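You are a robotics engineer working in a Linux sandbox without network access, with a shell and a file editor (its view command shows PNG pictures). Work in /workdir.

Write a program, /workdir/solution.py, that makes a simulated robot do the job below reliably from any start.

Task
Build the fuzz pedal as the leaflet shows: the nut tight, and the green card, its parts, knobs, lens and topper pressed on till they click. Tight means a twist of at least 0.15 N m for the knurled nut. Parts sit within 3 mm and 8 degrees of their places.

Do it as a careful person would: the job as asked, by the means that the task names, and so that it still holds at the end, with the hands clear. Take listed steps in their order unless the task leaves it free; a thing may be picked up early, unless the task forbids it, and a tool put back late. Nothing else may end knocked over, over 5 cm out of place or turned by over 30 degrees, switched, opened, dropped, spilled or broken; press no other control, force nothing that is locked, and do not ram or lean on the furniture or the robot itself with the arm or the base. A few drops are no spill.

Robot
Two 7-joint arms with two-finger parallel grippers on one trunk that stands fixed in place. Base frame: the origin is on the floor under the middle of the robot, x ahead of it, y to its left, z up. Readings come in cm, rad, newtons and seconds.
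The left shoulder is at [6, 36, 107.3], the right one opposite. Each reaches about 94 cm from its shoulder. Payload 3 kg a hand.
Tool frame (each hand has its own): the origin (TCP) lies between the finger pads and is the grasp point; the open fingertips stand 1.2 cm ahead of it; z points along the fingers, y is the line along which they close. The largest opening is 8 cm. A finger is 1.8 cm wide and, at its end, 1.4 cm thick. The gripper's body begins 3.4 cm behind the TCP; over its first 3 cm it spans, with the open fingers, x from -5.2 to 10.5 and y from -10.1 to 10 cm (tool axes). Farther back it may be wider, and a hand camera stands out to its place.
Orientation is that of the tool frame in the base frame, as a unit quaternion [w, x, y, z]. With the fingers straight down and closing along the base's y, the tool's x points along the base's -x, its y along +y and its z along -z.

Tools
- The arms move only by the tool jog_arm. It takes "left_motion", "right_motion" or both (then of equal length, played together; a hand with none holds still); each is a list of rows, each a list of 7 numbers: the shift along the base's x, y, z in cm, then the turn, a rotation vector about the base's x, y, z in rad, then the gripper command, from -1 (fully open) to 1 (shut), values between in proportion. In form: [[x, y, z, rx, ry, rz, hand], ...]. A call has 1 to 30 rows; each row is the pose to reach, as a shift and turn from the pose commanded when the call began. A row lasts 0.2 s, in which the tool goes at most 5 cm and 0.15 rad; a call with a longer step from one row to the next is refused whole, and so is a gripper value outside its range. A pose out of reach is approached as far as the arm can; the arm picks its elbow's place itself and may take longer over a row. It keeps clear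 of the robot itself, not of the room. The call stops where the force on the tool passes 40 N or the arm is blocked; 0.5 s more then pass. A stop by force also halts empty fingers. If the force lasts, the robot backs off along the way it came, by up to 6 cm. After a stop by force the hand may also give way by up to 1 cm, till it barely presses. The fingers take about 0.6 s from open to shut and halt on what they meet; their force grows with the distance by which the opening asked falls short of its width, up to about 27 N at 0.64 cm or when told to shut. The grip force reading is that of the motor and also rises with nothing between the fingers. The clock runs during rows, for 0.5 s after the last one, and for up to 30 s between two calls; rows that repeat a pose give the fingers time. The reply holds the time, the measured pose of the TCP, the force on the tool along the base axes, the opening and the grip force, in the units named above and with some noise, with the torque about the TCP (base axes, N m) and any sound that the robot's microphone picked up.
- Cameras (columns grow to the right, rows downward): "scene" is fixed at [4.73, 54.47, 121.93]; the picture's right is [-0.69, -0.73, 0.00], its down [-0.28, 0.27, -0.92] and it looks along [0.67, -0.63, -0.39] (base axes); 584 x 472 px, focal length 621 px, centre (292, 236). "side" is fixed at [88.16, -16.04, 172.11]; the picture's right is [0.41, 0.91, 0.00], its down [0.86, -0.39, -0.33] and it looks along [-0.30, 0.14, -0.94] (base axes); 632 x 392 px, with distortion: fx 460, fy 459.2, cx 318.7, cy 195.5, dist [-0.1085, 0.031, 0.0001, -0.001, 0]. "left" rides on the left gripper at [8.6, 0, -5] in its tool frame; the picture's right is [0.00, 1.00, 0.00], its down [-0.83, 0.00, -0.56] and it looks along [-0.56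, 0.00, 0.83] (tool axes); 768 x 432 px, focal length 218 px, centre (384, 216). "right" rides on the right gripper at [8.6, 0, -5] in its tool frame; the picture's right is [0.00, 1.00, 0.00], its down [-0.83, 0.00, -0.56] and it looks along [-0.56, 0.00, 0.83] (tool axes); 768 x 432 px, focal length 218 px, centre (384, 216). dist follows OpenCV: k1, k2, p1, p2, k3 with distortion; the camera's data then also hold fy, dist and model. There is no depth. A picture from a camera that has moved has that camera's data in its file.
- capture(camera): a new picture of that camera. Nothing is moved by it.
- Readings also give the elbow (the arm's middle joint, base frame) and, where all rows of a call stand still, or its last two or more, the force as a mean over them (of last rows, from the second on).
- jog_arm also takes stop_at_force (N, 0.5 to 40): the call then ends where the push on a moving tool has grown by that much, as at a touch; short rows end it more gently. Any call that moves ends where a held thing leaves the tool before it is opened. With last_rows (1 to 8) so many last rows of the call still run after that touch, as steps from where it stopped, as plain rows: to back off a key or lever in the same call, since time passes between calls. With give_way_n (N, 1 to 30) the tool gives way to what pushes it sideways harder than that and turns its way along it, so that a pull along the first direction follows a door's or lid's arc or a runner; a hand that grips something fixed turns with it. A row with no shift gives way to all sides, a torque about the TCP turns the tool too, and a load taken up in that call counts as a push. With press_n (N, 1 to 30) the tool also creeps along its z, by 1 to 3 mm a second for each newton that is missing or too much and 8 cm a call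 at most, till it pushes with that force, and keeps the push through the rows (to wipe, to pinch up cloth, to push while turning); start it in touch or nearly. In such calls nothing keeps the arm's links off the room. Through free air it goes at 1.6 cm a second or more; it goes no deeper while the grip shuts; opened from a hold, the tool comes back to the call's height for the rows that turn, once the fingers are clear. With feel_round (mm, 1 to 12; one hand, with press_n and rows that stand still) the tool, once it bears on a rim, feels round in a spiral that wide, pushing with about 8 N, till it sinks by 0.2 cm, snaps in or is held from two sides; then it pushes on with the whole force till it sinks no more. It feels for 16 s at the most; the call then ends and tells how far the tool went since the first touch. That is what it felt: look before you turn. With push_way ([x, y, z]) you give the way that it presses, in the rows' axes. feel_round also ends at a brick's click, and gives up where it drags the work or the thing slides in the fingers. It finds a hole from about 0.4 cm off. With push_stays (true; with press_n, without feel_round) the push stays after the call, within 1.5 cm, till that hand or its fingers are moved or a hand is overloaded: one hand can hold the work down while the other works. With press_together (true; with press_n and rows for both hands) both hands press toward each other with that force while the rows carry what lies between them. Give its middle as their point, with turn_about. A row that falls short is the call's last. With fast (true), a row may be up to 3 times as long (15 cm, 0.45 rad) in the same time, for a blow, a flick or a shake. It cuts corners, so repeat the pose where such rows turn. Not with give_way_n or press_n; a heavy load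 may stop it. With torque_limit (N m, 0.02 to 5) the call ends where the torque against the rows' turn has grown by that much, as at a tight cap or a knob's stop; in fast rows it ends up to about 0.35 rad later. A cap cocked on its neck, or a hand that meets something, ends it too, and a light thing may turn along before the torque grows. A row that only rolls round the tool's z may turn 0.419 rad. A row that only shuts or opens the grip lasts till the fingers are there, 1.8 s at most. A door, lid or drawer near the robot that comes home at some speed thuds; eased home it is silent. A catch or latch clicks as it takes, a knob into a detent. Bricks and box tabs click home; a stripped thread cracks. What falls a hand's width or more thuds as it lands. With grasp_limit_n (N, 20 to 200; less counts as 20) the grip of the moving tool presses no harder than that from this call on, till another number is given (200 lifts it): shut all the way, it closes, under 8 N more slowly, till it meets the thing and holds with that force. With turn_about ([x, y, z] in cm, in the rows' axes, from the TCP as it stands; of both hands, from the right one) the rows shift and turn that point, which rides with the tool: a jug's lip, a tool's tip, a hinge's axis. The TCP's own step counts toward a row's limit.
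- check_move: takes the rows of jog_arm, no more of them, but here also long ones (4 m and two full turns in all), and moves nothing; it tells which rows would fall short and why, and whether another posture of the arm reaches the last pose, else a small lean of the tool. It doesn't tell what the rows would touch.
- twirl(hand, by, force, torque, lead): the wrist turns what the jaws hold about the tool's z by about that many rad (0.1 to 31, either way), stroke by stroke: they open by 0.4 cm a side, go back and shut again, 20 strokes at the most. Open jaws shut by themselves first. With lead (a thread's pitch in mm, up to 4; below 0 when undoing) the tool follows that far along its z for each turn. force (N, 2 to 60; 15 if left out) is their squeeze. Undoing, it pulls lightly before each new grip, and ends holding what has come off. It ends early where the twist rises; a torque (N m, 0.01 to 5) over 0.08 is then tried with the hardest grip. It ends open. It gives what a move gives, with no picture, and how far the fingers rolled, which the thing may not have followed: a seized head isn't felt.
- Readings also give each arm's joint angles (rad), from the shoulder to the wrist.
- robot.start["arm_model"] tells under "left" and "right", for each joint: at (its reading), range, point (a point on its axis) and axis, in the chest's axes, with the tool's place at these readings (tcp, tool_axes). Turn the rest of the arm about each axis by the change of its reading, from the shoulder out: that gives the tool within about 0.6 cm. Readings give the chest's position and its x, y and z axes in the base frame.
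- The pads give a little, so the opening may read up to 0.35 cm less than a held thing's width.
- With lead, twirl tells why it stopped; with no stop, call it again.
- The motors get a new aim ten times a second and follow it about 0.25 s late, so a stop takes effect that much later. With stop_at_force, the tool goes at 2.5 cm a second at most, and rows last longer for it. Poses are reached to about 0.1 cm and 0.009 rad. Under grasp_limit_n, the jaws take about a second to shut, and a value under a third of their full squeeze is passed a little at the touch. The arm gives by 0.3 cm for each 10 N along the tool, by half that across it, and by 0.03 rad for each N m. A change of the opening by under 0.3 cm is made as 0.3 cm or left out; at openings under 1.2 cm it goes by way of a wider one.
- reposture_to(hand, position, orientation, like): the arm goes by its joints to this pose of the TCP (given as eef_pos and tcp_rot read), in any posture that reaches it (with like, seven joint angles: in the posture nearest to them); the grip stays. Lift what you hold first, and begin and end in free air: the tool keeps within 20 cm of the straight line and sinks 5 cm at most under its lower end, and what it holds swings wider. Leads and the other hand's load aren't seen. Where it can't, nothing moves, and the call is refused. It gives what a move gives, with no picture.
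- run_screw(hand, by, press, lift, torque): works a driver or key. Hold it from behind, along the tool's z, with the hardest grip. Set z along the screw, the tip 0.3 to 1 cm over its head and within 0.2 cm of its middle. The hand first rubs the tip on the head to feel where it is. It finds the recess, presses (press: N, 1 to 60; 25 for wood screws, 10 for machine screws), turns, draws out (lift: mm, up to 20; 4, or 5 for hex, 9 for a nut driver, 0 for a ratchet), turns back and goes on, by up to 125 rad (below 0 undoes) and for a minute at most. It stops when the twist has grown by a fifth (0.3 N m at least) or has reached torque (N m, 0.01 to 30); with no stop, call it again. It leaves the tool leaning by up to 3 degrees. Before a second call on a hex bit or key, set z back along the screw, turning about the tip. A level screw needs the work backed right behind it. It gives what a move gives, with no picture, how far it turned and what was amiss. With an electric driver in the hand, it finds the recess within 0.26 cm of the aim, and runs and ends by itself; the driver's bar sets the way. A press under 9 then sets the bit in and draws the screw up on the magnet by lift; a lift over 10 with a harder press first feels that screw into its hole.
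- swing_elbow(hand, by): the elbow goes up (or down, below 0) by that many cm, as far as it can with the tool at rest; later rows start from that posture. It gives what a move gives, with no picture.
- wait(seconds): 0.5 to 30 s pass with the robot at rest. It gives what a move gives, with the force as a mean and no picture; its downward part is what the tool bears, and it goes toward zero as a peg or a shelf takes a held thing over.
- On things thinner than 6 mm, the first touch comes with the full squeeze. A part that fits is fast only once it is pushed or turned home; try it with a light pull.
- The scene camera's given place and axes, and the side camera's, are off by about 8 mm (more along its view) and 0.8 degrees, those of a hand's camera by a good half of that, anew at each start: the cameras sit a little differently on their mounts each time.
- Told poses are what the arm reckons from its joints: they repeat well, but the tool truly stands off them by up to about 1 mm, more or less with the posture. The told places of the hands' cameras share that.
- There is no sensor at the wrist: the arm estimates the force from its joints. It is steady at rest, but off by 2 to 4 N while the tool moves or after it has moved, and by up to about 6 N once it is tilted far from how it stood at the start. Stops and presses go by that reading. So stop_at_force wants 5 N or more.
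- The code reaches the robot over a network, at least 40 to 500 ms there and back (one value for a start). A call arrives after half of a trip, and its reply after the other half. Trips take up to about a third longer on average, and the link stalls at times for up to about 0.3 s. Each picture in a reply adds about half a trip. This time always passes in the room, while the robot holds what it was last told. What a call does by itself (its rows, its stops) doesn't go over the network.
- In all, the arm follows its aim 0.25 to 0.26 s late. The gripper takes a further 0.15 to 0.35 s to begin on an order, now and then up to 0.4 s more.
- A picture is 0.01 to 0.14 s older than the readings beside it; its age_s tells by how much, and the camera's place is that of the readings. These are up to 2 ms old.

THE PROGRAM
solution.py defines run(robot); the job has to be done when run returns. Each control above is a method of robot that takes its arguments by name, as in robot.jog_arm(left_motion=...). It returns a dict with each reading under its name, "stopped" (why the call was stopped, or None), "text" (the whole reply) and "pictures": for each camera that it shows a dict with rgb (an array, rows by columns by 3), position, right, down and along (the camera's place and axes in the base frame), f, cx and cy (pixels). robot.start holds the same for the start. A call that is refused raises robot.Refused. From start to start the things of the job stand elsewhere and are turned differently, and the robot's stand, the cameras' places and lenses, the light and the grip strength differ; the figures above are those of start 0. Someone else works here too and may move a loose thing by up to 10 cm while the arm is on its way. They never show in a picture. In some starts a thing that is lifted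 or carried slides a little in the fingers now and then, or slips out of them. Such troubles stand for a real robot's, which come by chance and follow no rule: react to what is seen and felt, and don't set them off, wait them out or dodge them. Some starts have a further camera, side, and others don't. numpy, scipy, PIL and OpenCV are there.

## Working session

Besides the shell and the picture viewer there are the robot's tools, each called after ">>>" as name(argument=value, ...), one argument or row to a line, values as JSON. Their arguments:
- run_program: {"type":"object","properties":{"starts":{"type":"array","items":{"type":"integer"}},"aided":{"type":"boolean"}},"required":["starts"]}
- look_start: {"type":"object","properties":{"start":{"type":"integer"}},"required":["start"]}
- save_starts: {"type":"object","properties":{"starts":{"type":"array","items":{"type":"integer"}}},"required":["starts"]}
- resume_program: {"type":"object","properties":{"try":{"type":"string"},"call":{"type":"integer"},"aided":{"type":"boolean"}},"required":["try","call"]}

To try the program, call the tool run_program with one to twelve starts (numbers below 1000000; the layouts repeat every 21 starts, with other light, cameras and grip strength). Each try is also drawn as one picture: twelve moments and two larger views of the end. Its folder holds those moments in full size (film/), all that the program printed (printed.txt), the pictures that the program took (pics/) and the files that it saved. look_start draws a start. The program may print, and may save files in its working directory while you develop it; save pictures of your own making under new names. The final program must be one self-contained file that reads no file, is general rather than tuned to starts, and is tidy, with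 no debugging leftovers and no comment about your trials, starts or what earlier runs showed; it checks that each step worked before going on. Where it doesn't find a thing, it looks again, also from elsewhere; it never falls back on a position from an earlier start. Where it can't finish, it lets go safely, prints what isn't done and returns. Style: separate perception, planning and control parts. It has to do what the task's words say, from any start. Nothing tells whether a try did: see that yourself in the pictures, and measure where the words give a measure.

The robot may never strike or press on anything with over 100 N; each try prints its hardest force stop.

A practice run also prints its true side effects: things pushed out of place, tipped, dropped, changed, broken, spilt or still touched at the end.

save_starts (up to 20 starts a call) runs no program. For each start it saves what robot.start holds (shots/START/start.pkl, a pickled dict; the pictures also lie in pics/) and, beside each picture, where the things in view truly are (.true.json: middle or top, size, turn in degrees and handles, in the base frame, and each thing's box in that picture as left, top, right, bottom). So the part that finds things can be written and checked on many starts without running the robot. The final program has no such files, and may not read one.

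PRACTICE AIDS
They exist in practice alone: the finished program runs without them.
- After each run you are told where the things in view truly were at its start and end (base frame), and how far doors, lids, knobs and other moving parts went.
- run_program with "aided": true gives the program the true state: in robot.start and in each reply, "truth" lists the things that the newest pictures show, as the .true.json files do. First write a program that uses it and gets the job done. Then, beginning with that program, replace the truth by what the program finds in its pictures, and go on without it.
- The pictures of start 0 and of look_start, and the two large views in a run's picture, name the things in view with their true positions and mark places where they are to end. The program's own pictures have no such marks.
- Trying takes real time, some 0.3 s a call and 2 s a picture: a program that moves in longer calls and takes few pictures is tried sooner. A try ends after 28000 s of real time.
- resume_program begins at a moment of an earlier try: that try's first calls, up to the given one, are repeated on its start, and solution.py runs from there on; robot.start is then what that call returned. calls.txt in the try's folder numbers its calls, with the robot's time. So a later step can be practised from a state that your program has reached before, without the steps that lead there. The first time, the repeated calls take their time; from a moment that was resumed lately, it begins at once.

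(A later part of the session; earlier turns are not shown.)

```bash
cd /workdir; cat src/80_job.py
```

```text
# ---------------------------------------------------------------------------
# The job
# ---------------------------------------------------------------------------

OVERVIEW = {"left": np.array([50.0, 18, 104, 0, 0]), "right": np.array([50.0, -22, 104, 0, 0])}
PARKING = {"left": np.array([42.0, 52, 102, 0, 0]), "right": np.array([42.0, -52, 102, 0, 0])}
SURVEY_ROWS = {"left": (38, 26, 14), "right": (-3, -16, -29)}
SURE, LIKELY = 0.3, 0.18
HOVER = 3.5
ELBOW_DRIFT = 0.8  # rad, at the third joint
NUT_TORQUE, NUT_STROKE = 0.25, 110  # the stroke keeps the fingers off the lamp


class Job:
    """Works through the seats with one arm over the bench at a time."""

    def __init__(self, robot):
        self.hands = {side: Hand(robot, side) for side in SHOULDERS}
        self.hand, self.bench, self.under_way = self.hands["left"], None, None

    # Getting about

    def withdraw(self, hand, goal):
        if np.abs(hand.aim - goal).max() > 1:
            hand.travel(Room(self.bench).route(hand.aim, goal, hand.opening) if self.bench and hand.aim[2] < 100 else [goal])

    def straighten(self, hand):
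        """The elbow drifts sideways from move to move; this sets it right, high above the bench."""
        with suppress(Mishap):
            self.withdraw(hand, OVERVIEW[hand.side])
        if hand.aim[2] > 98:
            hand.unwind(OVERVIEW[hand.side])

    def park(self, hand):
        if abs(hand.joints[2]) > ELBOW_DRIFT:
            self.straighten(hand)
        self.withdraw(hand, PARKING[hand.side])

    def use(self, side):
        """Makes an arm the working one, with the other out of its way."""
        if self.hand.side != side:
            self.park(self.hand)
            self.hand = self.hands[side]
        if abs(self.hand.joints[2]) > ELBOW_DRIFT:
            self.straighten(self.hand)
        return self.hand

    def go(self, room, options, opening):
        """Takes a hand to the first of some aims, each given with its arm, that it can reach."""
        for side, aim in options[:15]:
            hand = self.use(side)
            way = room.route(hand.aim, aim, max(opening, hand.opening))
            if hand.reaches(way):
                if opening != hand.opening and hand.aim[2] < way[0][2] - 0.5:
                    hand.travel(way[:1])
                hand.opening = opening
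                hand.travel(way)
                return aim
        raise Mishap("no arm reaches there")

    # Looking

    def sweep(self, side, yaw=0, pitch=20, height=17):
        """Pictures of one arm's half of the bench."""
        views, room = [], Room(self.bench)
        for x, opening, rows in ((-8, 8.0, SURVEY_ROWS[side]), (3, 3.0, SURVEY_ROWS[side][::-1])):
            for y in rows:
                eye, options = self.bench.mat([x, y, height]), []
                for back in range(0, 20, 2):
                    aim = np.array([*(eye - tool_axes(yaw, pitch) @ CAMERA_MOUNT.pos - back * X), yaw, pitch])
                    if strain(side, aim) < 0.9 and room.floors(aim, opening)[0] < aim[2] - 0.5:
                        options.append((side, aim))
                if options:
                    self.go(room, options, opening)
                    views.append(self.hand.look())
        return views

    def survey(self):
        """Finds the mat, learns how the hand cameras sit, and takes stock of the kit."""
        views = {}
        for side, hand in self.hands.items():
            hand.travel([OVERVIEW[side]])
        for side, hand in self.hands.items():
            views[side] = [hand.look()]
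            balance_colours(hand.camera, views[side])
        mat, score = find_mat(views["left"] + views["right"])
        if score < 0.1:
            raise Unfinished("the mat is not in sight")
        self.park(self.hands["right"])
        self.bench = bench = Bench(mat)
        bench.loose = [Thing(KINDS["cover"], mat @ Pose([0, y, 4])) for y in (10, 19)]  # keeps the hands high for now
        close = {side: self.sweep(side) for side in SHOULDERS}
        bench.loose = []
        for side, hand in self.hands.items():
            calibrate_mount(hand.camera, views[side] + close[side])
            balance_colours(hand.camera, views[side] + close[side])
        both = [view.renewed() for view in close["left"] + close["right"]]
        bench.mat = bench.pedal = fit(MAT, mat, both, (1, 1, 0, 0, 0, 2), (12, 8, 5, 3, 2))[0]
        bench.locate_pedal(both)
        bench.take_stock(both, [KINDS["card"], KINDS["cover"]])
        for side, hand in self.hands.items():
            refine_mount(hand.camera, [view.renewed() for view in views[side] + close[side]], bench.solids())
        both = [view.renewed() for view in both]
        bench.locate_pedal(both)
        bench.take_stock(both, KINDS.values())

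    def look_at(self, thing, height=10.5):
        """Adds a picture of a part, or of where it was, from a new side."""
        self.go(*plan_looks(self.bench, thing, thing.views, self.hand, height), 8.0)
        thing.views.append(self.hand.look())

    def inspect(self, thing, seat):
        """Looks at a part from close by, from more sides while in doubt. Returns whether it is there."""
        at_pedal = np.linalg.norm(self.bench.pedal.local(thing.pose.pos)[:2]) < 8
        thing.views = []
        for count in (1, 2, 3):
            self.look_at(thing)
            if at_pedal and count == 1:
                continue
            seen = self.bench.recognise(thing, thing.views, seat)
            if seen.score > SURE or count > 1 and seen.score < 0:
                break
        if seen.score > LIKELY:
            thing.pose = seen.pose
        thing.score = seen.score
        if at_pedal:
            self.bench.locate_pedal(thing.views, 0.15)
        return seen.score > LIKELY

    def searches(self, kind, lost):
        """Sets of views in which to seek a part: round where it was lost, then of the whole bench from more sides."""
        sides = sorted(SHOULDERS, key=lambda side: side != self.hand.side)
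        if lost:
            yield lost.views
            self.look_at(lost, 17)
            yield lost.views
        for yaw, pitch, height in ((0, 20, 17), (50, 15, 13), (-50, 15, 13)):
            for side in sides:
                yield self.sweep(side, yaw, pitch, height)

    def find(self, seat, thing):
        """A loose part for a seat, freshly seen: the given one if it is still there."""
        kind, bench, refuted = seat.kind, self.bench, []

        def nearest():
            return min((t for t in bench.loose if t.kind is kind), default=None,
                       key=lambda t: np.linalg.norm(t.pose.pos - bench.pedal.pos) - 40 * min(t.score, SURE))

        thing = thing if thing in bench.loose else nearest()
        if thing and self.inspect(thing, seat):
            return thing
        if thing:
            bench.loose.remove(thing)
            refuted.append(thing)
        for stage, views in enumerate(self.searches(kind, thing)):
            for _ in range(3):
                bench.take_stock(views, [kind], 0.15 if thing and stage < 2 else 0.0, refuted)
                other = nearest()
                if not other or thing and stage == 0 and bench.missing(kind):
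                    break
                if self.inspect(other, seat):
                    return other
                bench.loose.remove(other)
                refuted.append(other)
        raise Unfinished(f"no {kind.name} is to be found")

    # Handling

    def approach(self, thing, seat):
        """Plans a move, brings the hand over the part and corrects the move by a last look."""
        for first in (True, False, False, False):
            planner = Planner(self.bench, thing, seat, self.hand.side)
            untried = (move for move in planner.moves() if not any(move.resembles(old) for old in thing.failures))
            move = next((move for move in islice(untried, 40) if self.can_make(move, planner.room)), None)
            if not move:
                thing.failures.clear()
                raise Mishap(f"the {thing.kind.name} cannot be taken where it lies")
            self.go(Room(self.bench), [(move.side, raised(move.pick, HOVER + thing.kind.half))], move.grip.opening)
            view = self.hand.look()
            if not still_there(thing, view):
                if not first:  # it was seen again just now, so it is this picture that misleads
                    return move, planner
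                if not self.inspect(thing, seat):
                    raise Mishap(f"the {thing.kind.name} is no longer there")
                continue
            thing.views = thing.views[-2:] + [view]
            seen = self.bench.recognise(thing, thing.views, seat)
            change, thing.pose = seen.pose @ thing.pose.inverse(), seen.pose
            corrected = np.array([*change(move.pick[:3])[:2], move.pick[2], move.pick[3] + change.yaw, move.pick[4]])
            if np.linalg.norm(change(move.pick[:3]) - move.pick[:3]) < 0.2 and degrees_apart(change.rot, np.eye(3)) < 10:
                move.pick = corrected
                return move, planner
        raise Mishap(f"the pictures of the {thing.kind.name} disagree")

    def can_make(self, move, room):
        hand, over = self.use(move.side), raised(move.pick, HOVER)
        return hand.reaches(room.route(hand.aim, over, 8)[1:] + [move.pick, over, raised(move.put, HOVER), move.put])

    def advance(self, thing, seat):
        """Makes one move with a part: on to its seat, or to where and how it is easier to take."""
        move, planner = self.approach(thing, seat)
        hand, grip, kind = self.hand, move.grip, thing.kind
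        thing.failures.append(move)
        hand.travel([raised(move.pick, hand.aim[2] - move.pick[2])])
        if hand.creep(move.pick, 0.25, 8) and hand.aim[2] > move.pick[2] + 0.15:
            raise Mishap(f"the fingers met something beside the {kind.name}")
        hand.open_to(0.0)
        hand.loaded = True
        if not (grip.width - 0.35 if move.seat else min(kind.size) / 2) < hand.width < grip.width + 0.3:
            hand.open_to(grip.opening)
            raise Mishap(f"the fingers missed the {kind.name}")
        hand.heard, thing.sank, thing.clicked, self.under_way = "", False, False, move
        self.carry(grip, planner.room, raised(move.put, 1.5 + (seat.entry - seat.release if move.seat else 0)))
        if move.seat:
            self.insert(move, planner)
        else:
            self.set_down(grip, move.put)
            thing.pose = move.outcome
        thing.failures.remove(move)

    def carry(self, grip, room, aim):
        hand, thing = self.hand, grip.thing
        try:
            hand.travel(room.route(hand.aim, aim, grip.width, grip.held(thing.kind.skin)), 3.0)
            if not hand.loaded:
                raise Mishap(f"the {thing.kind.name} slipped out")
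        finally:
            thing.pose = hand.measured @ grip.held

    def set_down(self, grip, aim):
        self.hand.creep(aim, 0.15, 9)
        self.let_go(grip, grip.release + 0.4)

    def let_go(self, grip, opening):
        hand = self.hand
        grip.thing.pose = hand.measured @ grip.held
        hand.open_to(min(max(opening, hand.width + 0.5), 8))
        hand.travel([raised(hand.aim, 1.0 + 2 * grip.thing.kind.half)], 1.0)

    def insert(self, move, planner):
        """Lowers the held part on to its seat, feeling for the way in where it does not sink at once."""
        hand, grip, seat, thing = self.hand, move.grip, move.seat, move.grip.thing
        view = hand.look()
        grip.held = measure_load(thing.kind, grip.held, view)
        self.bench.locate_pedal([view], 0.1)
        target = self.bench.pedal @ seat.pose(seat.release)
        put = grip.putting(target.pos, move.put[3] + target.yaw - planner.pedal.yaw, move.put[4])
        hand.travel([raised(put, seat.entry - seat.release + 0.4)], 0.6)
        hand.creep(raised(put, -0.5), 0.12, 7)
        before, slack = np.inf, seat.slack
        while hand.loaded and slack < (proud := hand.measured.pos[2] - put[2]) < before - 0.1:
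            hand.feel_round(seat.feel)
            before, slack = proud, max(slack, 0.25)
        if not hand.loaded or hand.measured.pos[2] - put[2] > slack:
            raise Mishap(f"the {thing.kind.name} did not sink on to its seat")
        self.let_go(grip, grip.release)
        thing.sank, thing.clicked = True, "snap" in hand.heard

    def fingertips_over(self, thing, seat):
        """Brings the fingertips over a seated part. Returns the aim at which they would touch it once it is home."""
        options = [(side, raised(aim, 0.7)) for side, aim in plan_presses(self.bench, thing, seat, self.hand)]
        return raised(self.go(Room(self.bench), options, thing.kind.press[1]), -0.7)

    def push(self, home, force):
        """Pushes down with a force and draws back. Returns how far the part stands proud."""
        self.hand.creep(raised(home, -0.2 - 0.04 * force), 0.07, force)
        proud = self.hand.measured.pos[2] - home[2]
        self.hand.travel([raised(home, 0.7)], 0.5)
        return proud

    def press(self, thing, seat):
        """Pushes a seated part home with the fingertips. Returns whether it clicked."""
        home = self.fingertips_over(thing, seat)
        self.hand.heard = ""
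        for force in (20, 27, 33):
            proud = self.push(home, force)
            if "snap" in self.hand.heard:
                return True
            if force > 20 and proud < 0.12:
                break
        if thing.kind.blank and proud < 0.17:  # it went down without a catch, so it is upside down
            thing.pose = Pose(thing.pose.pos, thing.pose.rot @ spin(180, X))
        return False

    def tighten(self, thing, seat):
        """Runs the nut down its thread until the twist has risen twice, and feels whether it is down."""
        middle, sweep = self.bench.pedal([*seat.place, seat.home + 0.15 + FINGERTIP]), np.array([0, 0, 0, NUT_STROKE, 0])
        options = [(cost + strain(side, aim - sweep) + 0.5 * (side != self.hand.side), side, raised(aim, 1.6))
                   for side in SHOULDERS for yaw in (NUT_STROKE / 2, NUT_STROKE / 2 + 180)
                   for aim, cost in windings(side, np.array([*middle, self.bench.pedal.yaw + yaw, 0]))]
        options = [option[1:] for option in sorted(options, key=lambda option: option[0]) if option[0] < np.inf]
        start = raised(self.go(Room(self.bench), options, thing.kind.size[0] + 1.0), -1.6)
        if self.hand.creep(start, 0.2, 9):
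            raise Mishap("the fingers met something beside the nut")
        rises = 0
        for _ in range(27):
            rises += self.hand.twirl(NUT_STROKE, NUT_TORQUE)
            self.hand.travel([start], 1.0)
            if rises == 2:
                break
        return self.push(self.fingertips_over(thing, seat), 7) < 0.18 and rises == 2

    def install(self, seat):
        """Brings a part to its seat and makes it fast, looking at it before and after each move."""
        bench, thing, doubted, threaded = self.bench, None, False, False
        for _ in range(24):
            try:
                if not threaded:  # lifting a nut that has been turned would lift the pedal
                    thing = self.find(seat, thing)
                    if doubted or not seat.holds(bench.pedal.inverse() @ thing.pose):
                        doubted = False
                        self.advance(thing, seat)
                        continue
                threaded = seat.kind.name == "nut"
                if self.tighten(thing, seat) if threaded else seat.home is None or thing.clicked or self.press(thing, seat):
                    bench.loose.remove(thing)
                    bench.fitted.append(Thing(seat.kind, seat.pose(seat.home or seat.rest)))
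                    return
                doubted = True
            except Mishap as mishap:
                print(f"Trying again: {mishap}.")
                self.recover()
        raise Unfinished(f"the {seat.kind.name} would not go on")

    def recover(self):
        """Puts whatever the hand holds back where it was taken, and lifts the hand clear."""
        hand, move = self.hand, self.under_way
        if hand.loaded:
            try:
                self.carry(move.grip, Room(self.bench, move.grip.thing), raised(move.pick, 1.5))
                self.set_down(move.grip, move.pick)
            except Mishap:
                if hand.loaded:
                    self.set_down(move.grip, raised(hand.aim, TABLE_Z - hand.aim[2]))
        hand.follow(steps_along([hand.aim, raised(hand.aim, 4.0)], 1.0, 5))


def run(robot):
    job, done = Job(robot), 0
    try:
        job.survey()
        for seat in SEATS:
            job.install(seat)
            done += 1
        print("The pedal is built.")
    except (Unfinished, Mishap, robot.Refused) as problem:
        print(f"Stopped: {problem}. Not done: {', '.join(seat.kind.name for seat in SEATS[done:])}.")
        job.recover()
    with suppress(Mishap):
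        job.park(job.hand)
```

```bash
cd /workdir; cat src/40_view.py; cat dev/trace.py dev/sum.py dev/ed.py dev/build.py
```

```text
# ---------------------------------------------------------------------------
# Perception: pictures, and models fitted to them
# ---------------------------------------------------------------------------

def blur(image, sigma):
    return cv2.GaussianBlur(image, (0, 0), sigma)


def pick_pixels(image, uv):
    """The image at pixel positions of any shape; zero outside. Bytes count from nought to one."""
    count, width = uv.size // 2, 1024
    places = np.zeros((count // width + 1, width, 2), np.float32)
    places.reshape(-1, 2)[:count] = uv.reshape(-1, 2)
    values = cv2.remap(image, places, None, cv2.INTER_LINEAR)
    values = values.reshape(-1, *image.shape[2:])[:count].reshape(uv.shape[:-1] + image.shape[2:])
    return values / np.float32(255) if image.dtype == np.uint8 else values


def ramp(x, low, high):
    return np.clip((x - low) / (high - low), 0, 1)


def doubled(normals):
    """Directions as double angles, which makes opposite ones equal."""
    return np.stack([normals[..., 0] ** 2 - normals[..., 1] ** 2, 2 * normals[..., 0] * normals[..., 1]], -1)


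def tint_map(image, name):
    """How much each pixel of a colour-balanced image looks like a named colour, in light or in shade."""
    r, g, b = cv2.split(image)
    top = np.maximum(np.maximum(r, g), b)
    scale = top + 0.06
    return {"red": lambda: ramp((r - g - 1.2 * np.abs(g - b)) / scale, 0.2, 0.4),
            "orange": lambda: ramp(np.minimum(r - g, 1.8 * (g - b)) / scale, 0.2, 0.3),
            "yellow": lambda: ramp((g - b - 0.8 * np.abs(r - g)) / scale, 0.14, 0.28),
            "green": lambda: ramp((g - np.maximum(r, b)) / scale, 0.08, 0.22),
            "blue": lambda: ramp(np.minimum(b - g, 1.5 * (g - r)) / scale, 0.05, 0.14),
            "navy": lambda: ramp((g - r) / scale, 0.17, 0.23) * ramp((b - g) / scale, 0.1, 0.18),
            "black": lambda: ramp(top, 0.5, 0.36) * ramp(np.abs(b - r) / scale, 0.32, 0.2),
            "light": lambda: ramp(top, 0.22, 0.42) * ramp(np.ptp(image, axis=2) / scale, 0.36, 0.2)}[name]()


class Camera:
    """What has been learned about a hand camera: where it sits on the hand, and its colour balance."""

    def __init__(self):
        self.mount = CAMERA_MOUNT
        self.gain = np.full(3, 1 / 190, np.float32)


class View:
    """A picture from a hand camera, with the hand's pose and opening."""

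    def __init__(self, picture, camera, hand, opening):
        self.picture, self.camera, self.hand, self.opening = picture, camera, hand, opening
        self.raw, self.focal, self.centre = picture["rgb"], picture["f"], np.array([picture["cx"], picture["cy"]]) - 0.5
        self.eye, self.tints = hand @ camera.mount, {}

    def renewed(self, hand=None):
        """The same picture under the camera's present calibration, optionally with the hand put elsewhere."""
        return View(self.picture, self.camera, hand or self.hand, self.opening)

    def project(self, points):
        q = self.eye.local(points)
        return q[..., :2] / np.maximum(q[..., 2:], 0.05) * self.focal + self.centre

    def scale(self, point):
        """Pixels per cm at a point."""
        return self.focal / max(self.eye.local(point)[2], 1.0)

    @cached_property
    def image(self):
        return blur(self.raw.astype(np.float32) * self.camera.gain, 0.7)

    @cached_property
    def clear(self):
        """Full where the hand itself does not fill the picture."""
        mask = np.zeros(self.raw.shape[:2], np.uint8)
        mask[3:-3, 3:-3] = 255
        rings = [cut_corners(cut) for cut in FINGER_CUTS]
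        for first, second in zip(rings, rings[1:]):
            for corners in both_fingers(np.vstack([first, second]), self.opening):
                cv2.fillConvexPoly(mask, cv2.convexHull(self.project(self.hand(corners)).round().astype(np.int32)), 0)
        mask[int(self.project(self.hand(BODY_EDGE))[:, 1].min()) - 2:] = 0
        return cv2.erode(mask, np.ones((3, 3), np.uint8))

    def sees(self, points):
        return pick_pixels(self.clear, self.project(points)) > 0.99

    @cached_property
    def edges(self):
        """Per pixel, the edge's direction as a double angle; its length is near one on the crest of a clear edge."""
        level = np.sqrt(self.image + 0.02)
        gx, gy = cv2.Sobel(level, -1, 1, 0, scale=0.125), cv2.Sobel(level, -1, 0, 1, scale=0.125)
        xx, yy, xy = (gx * gx).sum(2), (gy * gy).sum(2), (gx * gy).sum(2)
        norm = 1.6 * blur(xx + yy, 1.8) + 0.018 ** 2
        return np.dstack([(xx - yy) / norm, 2 * xy / norm])

    @cached_property
    def soft_edges(self):
        return 1.3 * blur(self.edges, 1.0)

    @cached_property
    def speckle(self):
        """High where edges of several directions lie close together, as round a small thing; zero along a line."""
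        edges = self.edges * (self.clear[..., None] > 0)
        return blur(np.linalg.norm(edges, axis=2), 5.0) - np.linalg.norm(blur(edges, 5.0), axis=2)

    def tint(self, name):
        if name not in self.tints:
            self.tints[name] = (255 * tint_map(self.image, name)).round().astype(np.uint8)
        return self.tints[name]

    def edge_normals(self, points, tangents):
        uv = self.project(points)
        along = unit(self.project(points + 0.01 * tangents) - uv + 1e-9)
        return uv, along[..., ::-1] * [1, -1]

    def nearest_edges(self, uv, normals, reach):
        """For each pixel position, the offset along its normal to the clearest edge near by, and a trust in it."""
        steps = np.arange(-reach - 1, reach + 1.01, 0.5)
        profile = pick_pixels(self.image, uv[:, None] + normals[:, None] * steps[:, None])
        slope = np.linalg.norm(profile[:, 2:] - profile[:, :-2], axis=2)
        left, middle, right = slope[:, :-2], slope[:, 1:-1], slope[:, 2:]
        noise = 0.025 + 0.045 * np.sqrt(profile.mean((1, 2)))[:, None]
        trust = (middle >= np.maximum(left, right)) * middle ** 2 / (middle ** 2 + noise ** 2)
        best = (trust * middle ** 0.3 * np.exp(-0.5 * (steps[2:-2] / (0.8 * reach)) ** 2)).argmax(1)
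        at = np.arange(len(uv)), best
        bend = np.minimum(left[at] - 2 * middle[at] + right[at], -1e-6)
        return steps[2:-2][best] + np.clip(0.25 * (left[at] - right[at]) / bend, -0.5, 0.5), trust[at]


def visible_samples(shape, pose, view, blockers=(), masked=True):
    """Points and tangents of the edges that a view should show."""
    eye = pose.local(view.eye.pos)
    samples = shape.facing(eye)
    keep = np.ones(len(samples), bool)
    if len(shape.planes) > 1:
        keep &= ~shape.hides(eye, samples[:, :3])
    points = pose(samples[:, :3])
    for other, where in blockers:
        keep &= ~other.hides(where.local(view.eye.pos), where.local(points), -0.05)
    if masked:
        keep &= view.sees(points)
    return points[keep], samples[keep, 3:6] @ pose.rot.T


def measure_edges(shape, pose, view, reach, blockers=(), masked=True):
    """For each visible sample: its point, how its picture moves with it, the offset to the edge found, and a trust."""
    points, tangents = visible_samples(shape, pose, view, blockers, masked)
    uv, normals = view.edge_normals(points, tangents)
    q = view.eye.local(points)
    pull = np.column_stack([normals, -(normals * q[:, :2]).sum(1) / q[:, 2]]) * view.focal / q[:, 2:]
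    return (points, pull @ view.eye.rot.T, *view.nearest_edges(uv, normals, reach))


def robust_step(rows, offsets, trusts, reach, play, moved):
    """The change that best explains the offsets, outliers aside, and the share of the edges that it meets."""
    rows, offsets, trusts = np.vstack(rows), np.concatenate(offsets), np.concatenate(trusts)
    step, width = np.zeros(len(play)), 0.3 * reach
    for _ in range(5):
        weights = 0.3 * trusts / (1 + ((offsets - rows @ step) / width) ** 2) ** 1.5 / width ** 2
        step = np.linalg.solve(rows.T @ (rows * weights[:, None]) + np.diag(play ** -2),
                               rows.T @ (weights * offsets) - moved / play ** 2)
    return step, float(np.sum(trusts * np.exp(-0.5 * ((offsets - rows @ step) / 0.8) ** 2)) / (len(trusts) + 1))


def fit(shape, pose, views, play, reaches=(4, 3, 2, 2), axes=np.eye(3), blockers=(), masked=True):
    """Draws a model onto the edges in some views. Returns its pose and the share of its edges that were met.

    play holds how far the pose may be off: three shifts (cm) along the axes and three turns (degrees) about them.
    shape may be a function of the view.
    """
    play = np.concatenate([play[:3], np.radians(play[3:])]) + 1e-6
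    moved, met = np.zeros(6), 0.0
    for reach in reaches:
        points, pulls, offsets, trusts = zip(*(
            measure_edges(shape(view) if callable(shape) else shape, pose, view, reach, blockers, masked) for view in views))
        rows = [np.hstack([pull @ axes, np.cross(p - pose.pos, pull) @ axes]) for p, pull in zip(points, pulls)]
        step, met = robust_step(rows, offsets, trusts, reach, play, moved)
        moved += step
        pose = Pose(pose.pos + axes @ step[:3], turn(axes @ step[3:]) @ pose.rot)
    return pose, met


def edge_scores(shape, pose, shifts, view, field, masked=True):
    """How well a field of edges follows the model when it is moved by each of the shifts."""
    points, tangents = visible_samples(shape, pose, view, masked=masked)
    directions = doubled(view.edge_normals(points, tangents)[1])
    return (pick_pixels(field, view.project(points + shifts[:, None])) * directions).sum((1, 2)) / (len(points) + 1)


def grid(radius, step, axes=(X, Y)):
    ticks = np.arange(-round(radius / step), round(radius / step) + 1) * step
    shifts = np.array(list(product(ticks, repeat=len(axes)))) @ np.array(axes)
    return shifts[np.linalg.norm(shifts, axis=1) <= radius + step / 2]


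def calibrate_mount(camera, views):
    """Finds where the camera truly sits, from the fingers in its pictures. Returns the share of their edges met."""
    camera.mount = CAMERA_MOUNT
    views = [view.renewed(Pose()) for view in views]

    def fingers(view):
        return hand_edges(round(view.opening, 2))

    shifts = grid(1.1, 0.12, (X, Y, Z))
    score = sum(edge_scores(fingers(v), Pose(), shifts, v, blur(v.edges, 2.0), masked=False)
                for v in views[::max(1, len(views) // 4)])
    starts = []
    for shift in shifts[np.argsort(-score)[:150]]:
        if len(starts) < 4 and all(np.linalg.norm(shift - other) > 0.25 for other in starts):
            starts.append(shift)
    pose, met = max((fit(fingers, Pose(shift), views, (1, 1, 1, 0.6, 0.6, 0.6), (6, 5, 4, 3, 2, 2), masked=False)
                     for shift in starts), key=lambda result: result[1])
    camera.mount = pose.inverse() @ CAMERA_MOUNT
    return met


def refine_mount(camera, views, solids):
    """Refines the camera's place on the hand by the fingers and by things that stand level at known heights."""
    play = np.array([0.5, 0.5, 0.5, 0.02, 0.02, 0.02] + [0.5, 0.5, 0.05] * len(solids))
    shapes, poses = map(list, zip(*solids))
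    moved = np.zeros(len(play))
    for reach in (5, 4, 3, 2, 2):
        rows, offsets, trusts = [], [], []
        for view in views:
            view.eye = view.hand @ camera.mount
            for i, (shape, pose) in enumerate([*zip(shapes, poses), (hand_edges(round(view.opening, 2)), view.hand)]):
                on_bench = i < len(solids)
                others = [solid for j, solid in enumerate(zip(shapes, poses)) if j != i and on_bench]
                points, pull, offset, trust = measure_edges(shape, pose, view, reach, others, masked=on_bench)
                row = np.zeros((len(points), len(play)))
                row[:, :6] = -np.hstack([pull @ view.hand.rot, np.cross(points - view.eye.pos, pull) @ view.hand.rot])
                if on_bench:
                    row[:, 6 + 3 * i:9 + 3 * i] = np.column_stack([pull[:, :2], np.cross(points - pose.pos, pull)[:, 2]])
                rows.append(row)
                offsets.append(offset)
                trusts.append(trust)
        step, _ = robust_step(rows, offsets, trusts, reach, play, moved)
        moved += step
        camera.mount = Pose(camera.mount.pos + step[:3], turn(step[3:6]) @ camera.mount.rot)
        poses = [Pose(pose.pos + [dx, dy, 0], turn(angle * Z) @ pose.rot)
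                 for pose, (dx, dy, angle) in zip(poses, step[6:].reshape(-1, 3))]


def balance_colours(camera, views):
    """Scales the camera's colours so that the well-lit grey bench reads one in each of them."""
    pixels = np.vstack([view.raw[view.clear > 0][::23] for view in views]).astype(np.float32)
    pixels = pixels[(np.ptp(pixels, axis=1) < 0.25 * pixels.max(1)) & (pixels.max(1) < 252)]
    camera.gain = 1 / np.median(pixels[pixels.sum(1) > np.percentile(pixels.sum(1), 45)], axis=0)
import time as _time, pickle as _pickle, traceback as _tb
_S=dict(t=0,truth={},job=None,n=0,views=[])
_print=print
def _log(*a):
    with open('trace.txt','a') as f: _print(f"[{_S['n']}]",*a,file=f)
def print(*a):
    _log(*[_short(str(x)) for x in a])
    if not str(a[0]).startswith('Trying'): _print(*a,flush=True)
def _m(p): b=_S['job'].bench; return '('+','.join(f'{v:.2f}' for v in (b.pedal.local(p[:3]) if b else p[:3]))+')'
def _aim(a): return _m(a)+f'y{a[3]:.0f}p{a[4]:.0f}'
def _th(t): return f'{t.kind.name} {_m(t.pose.pos)} yaw{t.pose.yaw:.0f} t{t.pose.tilt:.0f} s{t.score:.2f}'
def _true(kind,pos):
    T=[t for t in _S['truth'] if kind.name.split()[-1] in t['name']]
    if not T: return ''
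    t=min(T,key=lambda t:np.linalg.norm(np.array(t['centre'])[:2]-pos[:2]))
    return f" TRUE d{(np.array(t['centre'])-pos).round(1).tolist()} y{wrap(t['yaw']+90):.0f} t{t['tilt']}"
import re as _re
def _short(s):
    s=_re.sub(r'stopped in row \d+ \(\w+ hand\): ','',s).split('; the commanded')[0]
    return {'the force on the tool changed by as much as was asked':'touch','it sank and bears again, or is held from two sides':'sank/held'}.get(s,s[:90])
class _Robot:
    def __init__(s,r): s._r=r; s.start=r.start; s.Refused=r.Refused
    def __getattr__(s,name):
        f=getattr(s._r,name)
        def call(**k):
            r=f(**k); _S['n']+=1; _S['t']=r.get('time',_S['t'])
            if name=='capture' and r.get('truth') is not None: _S['truth']=r['truth']
            side=k.get('hand') or ('left' if 'left_motion' in k else 'right')
            if name=='jog_arm': _S['q']=r.get(side+'_joint angles',r.get(side+'_joint_angles',[0]))
            if name=='twirl': _S['tw']=_S.get('tw',0)+1
            if name=='check_move':
                if 'fall short' in r['text']: _log('   short',r['text'].split('(',1)[1][:70])
            elif name!='capture' and (r.get('stopped') or r.get('heard') or 'feel_round' in k or 'out of reach' in r['text'] ) and not (name=='jog_arm' and k.get('stop_at_force',0)>15 and 'asked' in str(r.get('stopped'))):
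                x=[l for l in r['text'].split('\n') if 'since the first' in l or 'rolled' in l or 'out of reach' in l]
                _log('   ',name[:3],'feel' if 'feel_round' in k else k.get('stop_at_force',''),_m(np.array(r[side+'_eef_pos'])),'F',np.round(r[side+'_wrist_force']).tolist(),f"w{r[side+'_width']}",r.get('heard') or '',
                     _short(str(r.get('stopped'))),[l.split(':')[-1] for l in x] or '', f"stroke {_S['tw']}" if name=='twirl' else '', np.round(_S['q'],1).tolist() if 'blocked' in str(r.get('stopped')) or '40 N' in str(r.get('stopped')) else '')
            return r
        return call
def _wrap(owner,name,after=None,before=None):
    f=owner[name] if isinstance(owner,dict) else getattr(owner,name)
    def g(*a,**k):
        if before: before(*a,**k)
        r=f(*a,**k)
        if after: after(r,*a,**k)
        return r
    owner.__setitem__(name,g) if isinstance(owner,dict) else setattr(owner,name,g)
def _save(job,tag):
    b=job.bench; P=lambda p:(p.pos,p.rot); L=lambda ts:[(t.kind.name,P(t.pose),t.score) for t in ts]
    _pickle.dump(dict(mat=P(b.mat),pedal=P(b.pedal),loose=L(b.loose),fitted=L(b.fitted),side=job.hand.side,n=_S['n'],
        hands={s:(P(h.camera.mount),h.camera.gain,h.aim,P(h.commanded),h.opening) for s,h in job.hands.items()}),open(f'state_{tag}.pkl','wb'))
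def _restore(job,f):
    d=_pickle.load(open(f,'rb')); b=job.bench=Bench(Pose(*d['mat'])); b.pedal=Pose(*d['pedal'])
    b.loose,b.fitted=([Thing(KINDS[n],Pose(*p),s) for n,p,s in d[k]] for k in('loose','fitted')); job.hand=job.hands[d['side']]
    for s,(m,g,a,c,o) in d['hands'].items():
        h=job.hands[s]; h.camera.mount,h.camera.gain,h.aim,h.commanded,h.opening=Pose(*m),g,a,Pose(*c),o
def _looked(v,h): _S['views'].append((_S['n'],h.side,v.opening,(v.hand.pos,v.hand.rot),_S['truth'])); v.n=_S['n']; _pickle.dump(_S['views'],open('views.pkl','wb'))
_wrap(Hand,'look',_looked)
_wrap(Job,'__init__',lambda r,j,*a:_S.update(job=j))
_wrap(Job,'survey',lambda r,j:_log('mat',j.bench.mat.pos.round(2),f'{j.bench.mat.yaw:.2f}','pedal',j.bench.pedal.pos.round(2),f'{j.bench.pedal.yaw:.2f}','missing',[k.name for k in KINDS.values() if j.bench.missing(k)],'low',[_th(t) for t in j.bench.loose if t.score<.25]))
_wrap(Job,'install',before=lambda j,s:(_log('=====',len(j.bench.fitted),s.kind.name,f'cpu{_time.process_time():.0f}',j.hand.side[0],np.round(_S['q'],1).tolist()),_save(j,len(j.bench.fitted))))
_wrap(Job,'inspect',lambda r,j,t,s:_log(' see' if r else ' NOT',_th(t),f'v{len(t.views)}',_true(t.kind,t.pose.pos)))
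_wrap(Job,'sweep',before=lambda j,*a:_log(' sweep',*a))
def _appr(r,j,t,s):
    m=r[0]; g=m.grip; _log(' FIT' if m.seat else ' MAT',m.side[0],f'c{m.cost:.1f} d{g.depth:.2f} p{g.price:.1f} w{g.width:.2f}',_aim(m.pick),'>',_aim(m.put),_true(t.kind,t.pose.pos))
_wrap(Job,'approach',_appr)
def _load(h,kind,held,view):
    p,met=fit(kind.shape, view.hand @ held, [view], (0.2, 0.01, 0.2, 0, 0, 0), (4, 3, 2, 2), view.hand.rot)
    _log(f'  load{" SLID"+str((h.pos-held.pos).round(2)) if h is not held else ""} d{((view.hand.inverse()@p).pos-held.pos).round(2).tolist()} m{met:.2f} w{view.opening}',_true(kind,(view.hand@held).pos))
_wrap(globals(),'measure_load',_load)
_wrap(Job,'straighten',lambda r,j,h:_log('  ->',np.round(h.joints,1).tolist()),lambda j,h:_log('  straighten',h.side,np.round(h.joints,1).tolist()))
_wrap(Job,'push',lambda r,j,h,f:_log(f'  push {f} proud {r:.2f}',j.hand.heard))
_wrap(globals(),'still_there',lambda r,t,v:r or _log('  hover doubt',_true(t.kind,t.pose.pos)))
_wrap(Job,'let_go',before=lambda j,g,o:_log('  let go',_m((j.hand.measured@g.held).pos-g.thing.kind.half*Z)))
_run=run
def run(robot):
    try: _run(_Robot(robot))
    except Exception: _log(_tb.format_exc()[-1500:])
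    _log('END',f'cpu{_time.process_time():.0f} t{_S["t"]:.0f} mem{__import__("resource").getrusage(0).ru_maxrss//1024}')
import sys,glob,re,collections
for d in sorted(glob.glob(f'/workdir/runs/{sys.argv[1]}_start*'),key=lambda d:int(d.split('start')[-1])):
    try: L=open(d+'/trace.txt').read().split('\n')
    except OSError: print(d,'no trace'); continue
    out=[];cur='survey';ev=[];mv=''
    def flush():
        if ev or len(mv)>3: out.append(f"{cur}[{mv}]:"+'; '.join(f'{k}' + (f' x{n}' if n>1 else '') for k,n in collections.Counter(ev).items()))
    for l in L:
        m=re.match(r'\[(\d+)\] (.*)',l)
        if not m: continue
        n,t=m.groups()
        if t.startswith('====='): flush(); cur=''.join(t.split()[1:3])+'@'+n; ev=[];mv=''
        elif t.startswith('mat '):
            x=t.split('missing')[1]
            if x.strip()!='[] low []': ev.append('missing'+re.sub(r' yaw\S+ t\S+','',x))
        elif t.startswith(' FIT'): mv+='F'
        elif t.startswith(' MAT'): mv+='m'
        elif t.startswith('Trying'): ev.append(t[14:60].replace('the ',''))
        elif t.startswith(' NOT'): ev.append('NOT')
        elif t.startswith(' sweep') and cur!='survey': ev.append('sweep')
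        elif 'feel' in t[:16]: ev.append('feel')
        elif t.strip().startswith('short'): ev.append('short')
        elif t.strip().startswith('load') and 'TRUE' in t:
            e=eval(t.split('TRUE d')[1].split(' y')[0]); big='card' in cur
            if max(abs(x) for x in e[:2 if big else 3])>0.25: ev.append(f'SLIDE{e}@{n}')
        elif t.startswith(('Stopped','Traceback')): ev.append('**'+t[:60])
        elif t.startswith('END'): end=t+' n'+n
    flush(); print(d.split('_')[-1],'OK' if any('is built' in l for l in L) else 'FAIL',end[4:],'|',' | '.join(out))
def sub(f,a,b):
    f=f if '/' in f else __import__('glob').glob(f'/workdir/src/{f}*')[0]
    s=open(f).read(); assert s.count(a)==1,(f,a[:80],s.count(a)); open(f,'w').write(s.replace(a,b))
def between(f,a,b,new):
    f=f if '/' in f else __import__('glob').glob(f'/workdir/src/{f}*')[0]
    s=open(f).read(); i=s.index(a); j=s.index(b,i) if b else len(s); open(f,'w').write(s[:i]+new+s[j:])
import glob,sys,re
parts=[open(f).read().strip('\n') for f in sorted(glob.glob('/workdir/src/*.py'))]
s='\n\n\n'.join(parts)+'\n'
if len(sys.argv)>1: s+='\n'+''.join(open('/workdir/dev/%s.py'%n).read() for n in sys.argv[1:])
open('/workdir/solution.py','w').write(s); compile(s,'solution.py','exec'); print(s.count('\n'),'lines')
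```

```bash
cd /workdir; cat dev/mock.py dev/src.py dev/t_plan.py dev/t_rank.py; ls runs | tr '\n' ' '; du -sh runs; df -h . | tail -1
```

```text
# crude stand-in for the robot: flat-shaded pictures, parts that stick in the grip. Only for catching coding errors.
import sys,os; os.makedirs('/workdir/tmp/mock',exist_ok=True); os.chdir('/workdir/tmp/mock')
exec(open('/workdir/dev/t_plan.py').read().split("def show")[0])
_B=bench_of([f for f in RUNS if f[-10:-8]==sys.argv[1]][0]); _L=[(t.kind.name,t.pose.pos,t.pose.rot) for t in _B.loose]; _M=(_B.pedal.pos,_B.pedal.rot)
exec(compile(open('/workdir/solution.py').read(),'solution.py','exec'))
COL=dict(red=(200,30,30),orange=(220,110,30),yellow=(220,190,30),green=(30,140,60),blue=(30,70,120),black=(35,35,35),light=(215,215,210))
class Mock:
    class Refused(Exception): pass
    def __init__(s):
        s.mat=Pose(*_M); s.things=[Thing(KINDS[n],Pose(p,r)) for n,p,r in _L]; s.t=0; s.held=None; s.rng=np.random.default_rng(0); s.turns=0
        s.pose={k:Pose(p,tool_axes(0)) for k,p in(('left',(60,11,107)),('right',(45,-30,100)))}; s.w=dict(left=8.,right=8.); s.q=dict(left=0.,right=0.); s.start=s.reply()
    def reply(s,**k):
        r=dict(time=s.t,stopped=None,text='',pictures={})
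        for h,p in s.pose.items():
            x,y,z,w=Rotation.from_matrix(p.rot).as_quat(); r.update({h+'_eef_pos':p.pos.round(2),h+'_tcp_rot':[w,x,y,z],h+'_width':round(s.w[h],2),h+'_wrist_force':[0,0,0],h+'_torque':[0,0,0],h+'_joint angles':[0,0,s.q[h],0,0,0,0]})
        return {**r,**k}
    def check_move(s,**k): return s.reply(text='every row is in reach')
    def twirl(s,hand,by,**k):
        s.turns+=1; s.w[hand]=3.9; p=s.pose[hand]; s.pose[hand]=Pose(p.pos,turn(-by*Z)@p.rot); return s.reply(stopped='rose to the torque' if s.turns>2 else None)
    def reposture_to(s,hand,position,**k): s.pose[hand]=Pose(position,tool_axes(0)); s.q[hand]=0.; return s.reply()
    def jog_arm(s,left_motion=None,right_motion=None,**k):
        h='left' if left_motion else 'right'; rows=np.array(left_motion or right_motion); p0=s.pose[h]; assert len(rows)<=30; s.t+=.2*len(rows)+.5; s.q[h]+=.01; out={}
        for r in rows:
            p=Pose(p0.pos+r[:3],turn(r[3:6])@p0.rot); assert np.linalg.norm(p.pos-s.pose[h].pos)<5 and degrees_apart(p.rot,s.pose[h].rot)<8.6,'step'; s.pose[h]=p
            w=4*(1-r[6]); assert 0<=w<=8
            if s.held: s.held[0].pose=p@s.held[1]
            if s.held and w>0:
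                t=s.held[0]; s.held=None; q=s.mat.local(t.pose.pos); rot=levelled(t.kind,t.pose.rot); z=76-(t.kind.skin@rot[2]).min()
                for seat in SEATS:
                    if seat.kind is t.kind and np.linalg.norm(q[:2]-seat.place)<.3: z=76+seat.rest+t.kind.half
                t.pose=Pose([*t.pose.pos[:2],z],rot)
            if w==0 and not s.held and s.w[h]>0 and len(rows)==3:
                t=min(s.things,key=lambda t:np.linalg.norm(t.pose.pos-p(.6*Z)))
                if np.linalg.norm(t.pose.pos-p(.6*Z))<1.6: s.held=t,p.inverse()@t.pose; s.w[h]=np.ptp(t.kind.skin@s.held[1].rot[1])-.08
            if not s.held: s.w[h]=w
            if s.held and 'stop_at_force' not in k and s.rng.random()<float(os.environ.get('SLIP',0)):
                t=s.held[0]; s.held=None; s.w[h]=0; rot=levelled(t.kind,t.pose.rot); t.pose=Pose([*t.pose.pos[:2],76-(t.kind.skin@rot[2]).min()],rot); print('MOCK slip'); return s.reply(stopped='slipped')
        if k.get('stop_at_force',0)>=19: out['heard']='snap' if s.rng.random()<.8 else ''
        return s.reply(**out)
    def capture(s,camera):
        e=s.pose[camera]@CAMERA_MOUNT; a=np.full((432,768,3),185,np.uint8); F=[]
        def P(x): q=e.local(x); return ((q[:,:2]/np.maximum(q[:,2:],.3)*218+[383.5,215.5])*16).astype(np.int32)
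        for i,(sh,po,col) in enumerate([(MAT,s.mat,(70,100,150)),(NEST,s.mat,(120,100,70))]+[(t.kind.shape,t.pose,COL[t.kind.tint]) for t in s.things]):
            for j,c in enumerate(sh.corners):
                w=po(c); F.append((-99+i if i<2 and j==0 else w[:,2].max(),w,col if j==0 else (200,200,200)))
            if i>1:
                for tint,pr in s.things[i-2].kind.probes.items():
                    if tint not in(s.things[i-2].kind.tint,'navy'): F+=[(po(sh.corners[0])[:,2].max()+.01,po(q[:3]+.16*np.vstack([np.eye(3),-np.eye(3)])*(1-abs(q[3:]))),COL[tint]) for q in pr if (po.rot@q[3:])@(e.pos-po(q[:3]))>0]
        for _,w,col in sorted(F,key=lambda f:f[0]):
            n=len(w)//2
            if len(w)>40 or np.ptp(w[:,1])>30:
                if np.ptp(w[:,1])>30:
                    for y in range(-33,33,3):
                        for x in range(-3,4):
                            q=s.mat(lifted(rectangle(3,3,3*x,y+1.5),0))
                            if e.local(q)[:,2].min()>.5: cv2.fillConvexPoly(a,P(q),col,cv2.LINE_8,4)
                    continue
            if e.local(w)[:,2].min()<.5: continue
            cv2.fillConvexPoly(a,cv2.convexHull(P(w)),tuple(int(c*.72) for c in col) if len(w)>6 else col,cv2.LINE_AA,4)
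            if len(w)>6: cv2.fillConvexPoly(a,cv2.convexHull(P(min(w[:n],w[n:],key=lambda q:np.linalg.norm(q.mean(0)-e.pos)))),col,cv2.LINE_AA,4)
        for u,v in [*[x for ed in FINGER_EDGES*[1,-1,1] for x in both_fingers(ed,s.w[camera])],BODY_EDGE]:
            q=P(s.pose[camera](np.array([u,v]))); cv2.line(a,q[0].tolist(),q[1].tolist(),(20,20,20),1,cv2.LINE_AA,4)
        return dict(pictures={camera:dict(rgb=a,position=e.pos,right=e.rot[:,0],down=e.rot[:,1],along=e.rot[:,2],f=218,cx=384,cy=216)})
def calibrate_mount(*a): return 1
def refine_mount(*a): pass
run(Mock())
import glob,pickle,sys,time
for _f in sorted(glob.glob('/workdir/src/*.py')): exec(compile(open(_f).read(),_f,'exec'))
np.set_printoptions(suppress=True,precision=3,linewidth=170)
RUNS=sorted(glob.glob('/workdir/runs/01[78]*/log.pkl'))
def draw(view,items,centre,half=60,k=4,gamma=0.8):
    u,v=view.project(np.array(centre,float)); u,v=int(u)-half,int(v)-half
    a=cv2.copyMakeBorder(view.raw,400,400,400,400,cv2.BORDER_CONSTANT); u=int(np.clip(u,-400,768+400-2*half)); v=int(np.clip(v,-400,432+400-2*half))
    a=a[v+400:v+400+2*half,u+400:u+400+2*half,::-1]
    a=cv2.resize((255*(a/255.)**gamma).astype(np.uint8),None,fx=k,fy=k,interpolation=cv2.INTER_CUBIC)
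    for shape,pose,*col in items:
        p,_=visible_samples(shape,pose,view)
        for q in (view.project(p)-[u,v]+.5)*k-.5: cv2.circle(a,tuple((q*16).astype(int).tolist()),18,col[0] if col else (255,0,255),-1,cv2.LINE_AA,4)
    return a[::-1,::-1].copy()
def sheet(ims,cols,out='/workdir/tmp/a.png'):
    ims=list(ims)
    while len(ims)%cols: ims.append(ims[0]*0)
    cv2.imwrite(out,np.vstack([np.hstack(ims[i:i+cols]) for i in range(0,len(ims),cols)]))
def label(a,t,y=14): cv2.putText(a,t,(3,y),0,0.45,(0,0,0),3); cv2.putText(a,t,(3,y),0,0.45,(0,255,255),1); return a
def told(p):
    u,_,vt=np.linalg.svd(np.column_stack([p['right'],p['down'],p['along']])); return Pose(p['position'],u@vt)
def load(f):
    MT=pickle.load(open('/workdir/tmp/mounts.pkl','rb'))
    log,T,m=pickle.load(open(f,'rb')); C={}
    for s in ('left','right'): C[s]=Camera(); C[s].mount=Pose(*MT[f,s])
    V=[View(p,C[p['side']],told(p)@CAMERA_MOUNT.inverse(),p['width']) for p in log]
    for v,p in zip(V,log): v.tag,v.side,v.at=p['tag'],p['side'],p['at']
    for s in C: balance_colours(C[s],[v for v in V if v.side==s and v.tag in('over','survey')])
    return V,T,m
def ortho(view,c,z,hx,hy,ppc=40,gamma=0.7,ticks=True):
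    xs=c[0]+hx-(np.arange(int(2*hx*ppc))+.5)/ppc; ys=c[1]+hy-(np.arange(int(2*hy*ppc))+.5)/ppc
    P=np.stack(np.broadcast_arrays(xs[:,None],ys[None,:],np.float64(z)),-1)
    a=cv2.remap(view.raw,*view.project(P).astype(np.float32).transpose(2,0,1),cv2.INTER_CUBIC)[...,::-1]
    a=np.ascontiguousarray((255*(a/255.)**gamma).astype(np.uint8))
    if ticks:
        for i in range(-int(hx),int(hx)+1):
            for j in range(-int(hy),int(hy)+1):
                cv2.circle(a,(int((hy-j)*ppc),int((hx-i)*ppc)),2 if i==j==0 else 1,(255,0,255),-1)
    return a
def pic(path,camera=None,opening=8,hand=None,mount=None):
    import json
    p=json.load(open(path[:-4]+'.json')); p['rgb']=cv2.imread(path)[...,::-1].copy()
    return View(p,camera or Camera(),Pose(*hand) if hand else told(p)@(mount or CAMERA_MOUNT).inverse(),opening)
def run_views(run):
    """call number -> View, of a traced run"""
    run='/workdir/runs/'+run
    vs=pickle.load(open(run+'/views.pkl','rb')); d=pickle.load(open(run+'/state_0.pkl','rb')); C={}; M={}
    for s,(m,g,*_) in d['hands'].items(): C[s]=Camera(); C[s].mount=Pose(*m); C[s].gain=g
    if len(vs[0])==3:
        st=pickle.load(open('/workdir/shots/%s/start.pkl'%run.split('start')[1],'rb'))
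        for s in C:
            w,x,y,z=st[s+'_tcp_rot']; M[s]=Pose((Pose(st[s+'_eef_pos'],Rotation.from_quat([x,y,z,w]).as_matrix()).inverse()@told(st['pictures'][s])).pos,CAMERA_MOUNT.rot)
    fs=sorted([f for f in glob.glob(run+'/pics/*.png') if f.endswith(('left.png','right.png')) and not f.split('/')[-1].startswith('000')],key=lambda f:int(f.split('/')[-1].split('_')[0]))
    class L(dict):
        def __missing__(s,n):
            i=[v[0] for v in vs].index(n); v=vs[i]; s[n]=pic(fs[i],C[v[1]],v[2],v[3] if len(v)>3 else None,M.get(v[1])); s[n].n=n; s[n].side=v[1]; s[n].truth=v[4] if len(v)>4 else None; return s[n]
    V=L(); V.list=[v[0] for v in vs]; V.files=fs; V.run=run; return V
def run_bench(run,k):
    d=pickle.load(open(f'/workdir/runs/{run}/state_{k}.pkl','rb')); b=Bench(Pose(*d['mat'])); b.pedal=Pose(*d['pedal']); b.n=d['n']
    b.loose,b.fitted=([Thing(KINDS[n],Pose(*p),s) for n,p,s in d[k]] for k in('loose','fitted')); return b
def bench_at(run,n):
    bs=[run_bench(run,int(f.split('_')[-1][:-4])) for f in glob.glob(f'/workdir/runs/{run}/state_*.pkl')]
    return max((b for b in bs if b.n<=n),key=lambda b:b.n)
exec(open('/workdir/dev/src.py').read())
import os
def bench_of(f):
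    c=f[:-8]+'/bench.pkl'
    if not os.path.exists(c):
        V,T,m=load(f); S=[v for v in V if v.tag=='survey']
        mat,met=fit(MAT,Pose(m),S,(1,1,0,0,0,2),(12,8,5,3,2)); B=Bench(mat); B.locate_pedal(S); B.take_stock(S,KINDS.values())
        N=[v for v in V if v.tag[:2]=='na' or v.tag[:2]=='ne']
        L=[(t if t.kind.radius>5 else B.match(t.kind,t.pose.pos,N+S)) for t in B.loose]
        pickle.dump((mat.pos,mat.rot,B.pedal.pos,B.pedal.rot,[(t.kind.name,t.pose.pos,t.pose.rot,t.score) for t in L]),open(c,'wb'))
    a,b,p,q,L=pickle.load(open(c,'rb')); B=Bench(Pose(a,b)); B.pedal=Pose(p,q); B.loose=[Thing(KINDS[n],Pose(x,r),s) for n,x,r,s in L]
    return B
def show(B,m):
    g=m.grip; L=lambda a:f"({B.mat.local(a[:3])[0]:.1f},{B.mat.local(a[:3])[1]:.1f},{a[2]-76:.2f} {a[3]:.0f} {a[4]:.0f})"
    return f"{'FIT' if m.seat else 'mat'} {m.side[0]} c{m.cost:.1f} d{g.depth:.2f} p{g.price:.1f} w{g.width:.1f}+{g.opening-g.width:.1f} h({g.held.pos[0]:.2f},{g.held.pos[2]:.2f}) {L(m.pick)}>{L(m.put)}"
if __name__=='__main__':
  for f in [f for f in RUNS if any(f[-10:-8].endswith(a) for a in sys.argv[1:] if a[0]!='-')]:
    B=bench_of(f); side='left'; out=f[-10:-8]+f' mat {B.mat.pos[:2].round(0)}'; T0=time.time()
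    for seat in SEATS:
        c=[t for t in B.loose if t.kind is seat.kind]
        if not c: out+=f'\n  no {seat.kind.name}'; continue
        th=c[0]; line=f'\n {seat.kind.name[:6]} {B.mat.local(th.pose.pos).round(1)} t{th.pose.tilt:.0f}'; odd=False
        for k in range(5):
            t0=time.time(); m=next(Planner(B,th,seat,side).moves(),None)
            if m is None: line+=' NONE'; odd=True; break
            line+=('\n       ' if k else ' ')+show(B,m)+f' {time.time()-t0:.1f}s'; side=m.side; th.pose=m.outcome; odd|=m.cost>3.5 or k>1
            if m.seat: break
        if odd or '-v' in sys.argv: out+=line
        B.loose.remove(th); B.fitted.append(Thing(seat.kind,seat.pose(seat.home or seat.rest)))
    print(out,f'\n  {time.time()-T0:.0f}s',flush=True)
# survey sightings: score of each true part against the best false one
exec(open('/workdir/dev/src.py').read()); exec(open('/workdir/dev/cases.py').read())
if os.environ.get('X'): exec(open(os.environ['X']).read())
def surveys():
    for d in sorted(glob.glob('/workdir/runs/0[2-9]*_start*/state_0.pkl')):
        run=d.split('/')[-2]
        if not any(run.startswith(r) for r in os.environ.get('R','023,027').split(',')): continue
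        V=run_views(run); B=run_bench(run,0); st=int(run.split('start')[1])%21; T=[]
        for f in glob.glob(f'/workdir/shots/{st}/pics/*.true.json')+glob.glob(f'/workdir/shots/{st+21}/pics/*.true.json'):
            j=__import__('json').load(open(f)); j=j['things'] if isinstance(j,dict) else j
            T+=[t for t in j if not any(np.linalg.norm(np.subtract(t['centre'],u['centre']))<.3 for u in T)]
        yield run,[V[n] for n in V.list if n<=B.n][2:],T,B
if __name__=='__main__':
  names=sys.argv[1].split(','); R={n:[] for n in names}
  for run,S,T,B in surveys():
    B.loose=[t for t in B.loose if t.kind.radius>5]
    for n in names:
        k=KINDS[n]; F=B.sightings([k],S); mine=[np.array(t['centre']) for t in T if n.split()[-1] in t['name']]; others=[np.array(t['centre']) for t in T]
        true=[max([f.score for f in F if np.linalg.norm(f.pose.pos-c)<.6],default=-1) for c in mine]
        false=[f for f in F if all(np.linalg.norm((f.pose.pos-c)[:2])>.9 for c in others)][:1]
        R[n].append((min(true,default=1),false[0].score if false else -1))
        if R[n][-1][0]<max(.2,R[n][-1][1]+.1): print(' ',run,n,np.round(true,2),[(round(f.score,2),B.pedal.local(f.pose.pos).round(1).tolist()) for f in false],flush=True)
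  for n in names: r=np.array(R[n]); print(n,'true',np.percentile(r[:,0],[0,10,50]).round(2),'false',np.percentile(r[:,1],[50,90,100]).round(2),'wrong',(r[:,0]<r[:,1]).sum())
003_start3 004_start0 005_start0 006_start0 007_start3 008_start3 009_start3 010_start3 011_start3 012_start3 013_start1 014_start1 015_start1 016_start1 017_start10 017_start8 018_start42 018_start43 018_start44 018_start47 018_start48 018_start51 018_start54 018_start55 018_start56 018_start57 018_start58 018_start59 019_start3 020_start3 021_start3 022_start1 022_start3 022_start4 023_start0 023_start10 023_start11 023_start12 023_start13 023_start2 023_start4 023_start5 023_start6 023_start7 023_start8 023_start9 024_start0 025_start11 026_start11 027_start14 027_start15 027_start16 027_start17 027_start18 027_start19 027_start20 027_start4 028_start16 029_start16 2.9G	runs
/dev/vda        252G  4.5G   77G   6% /
```

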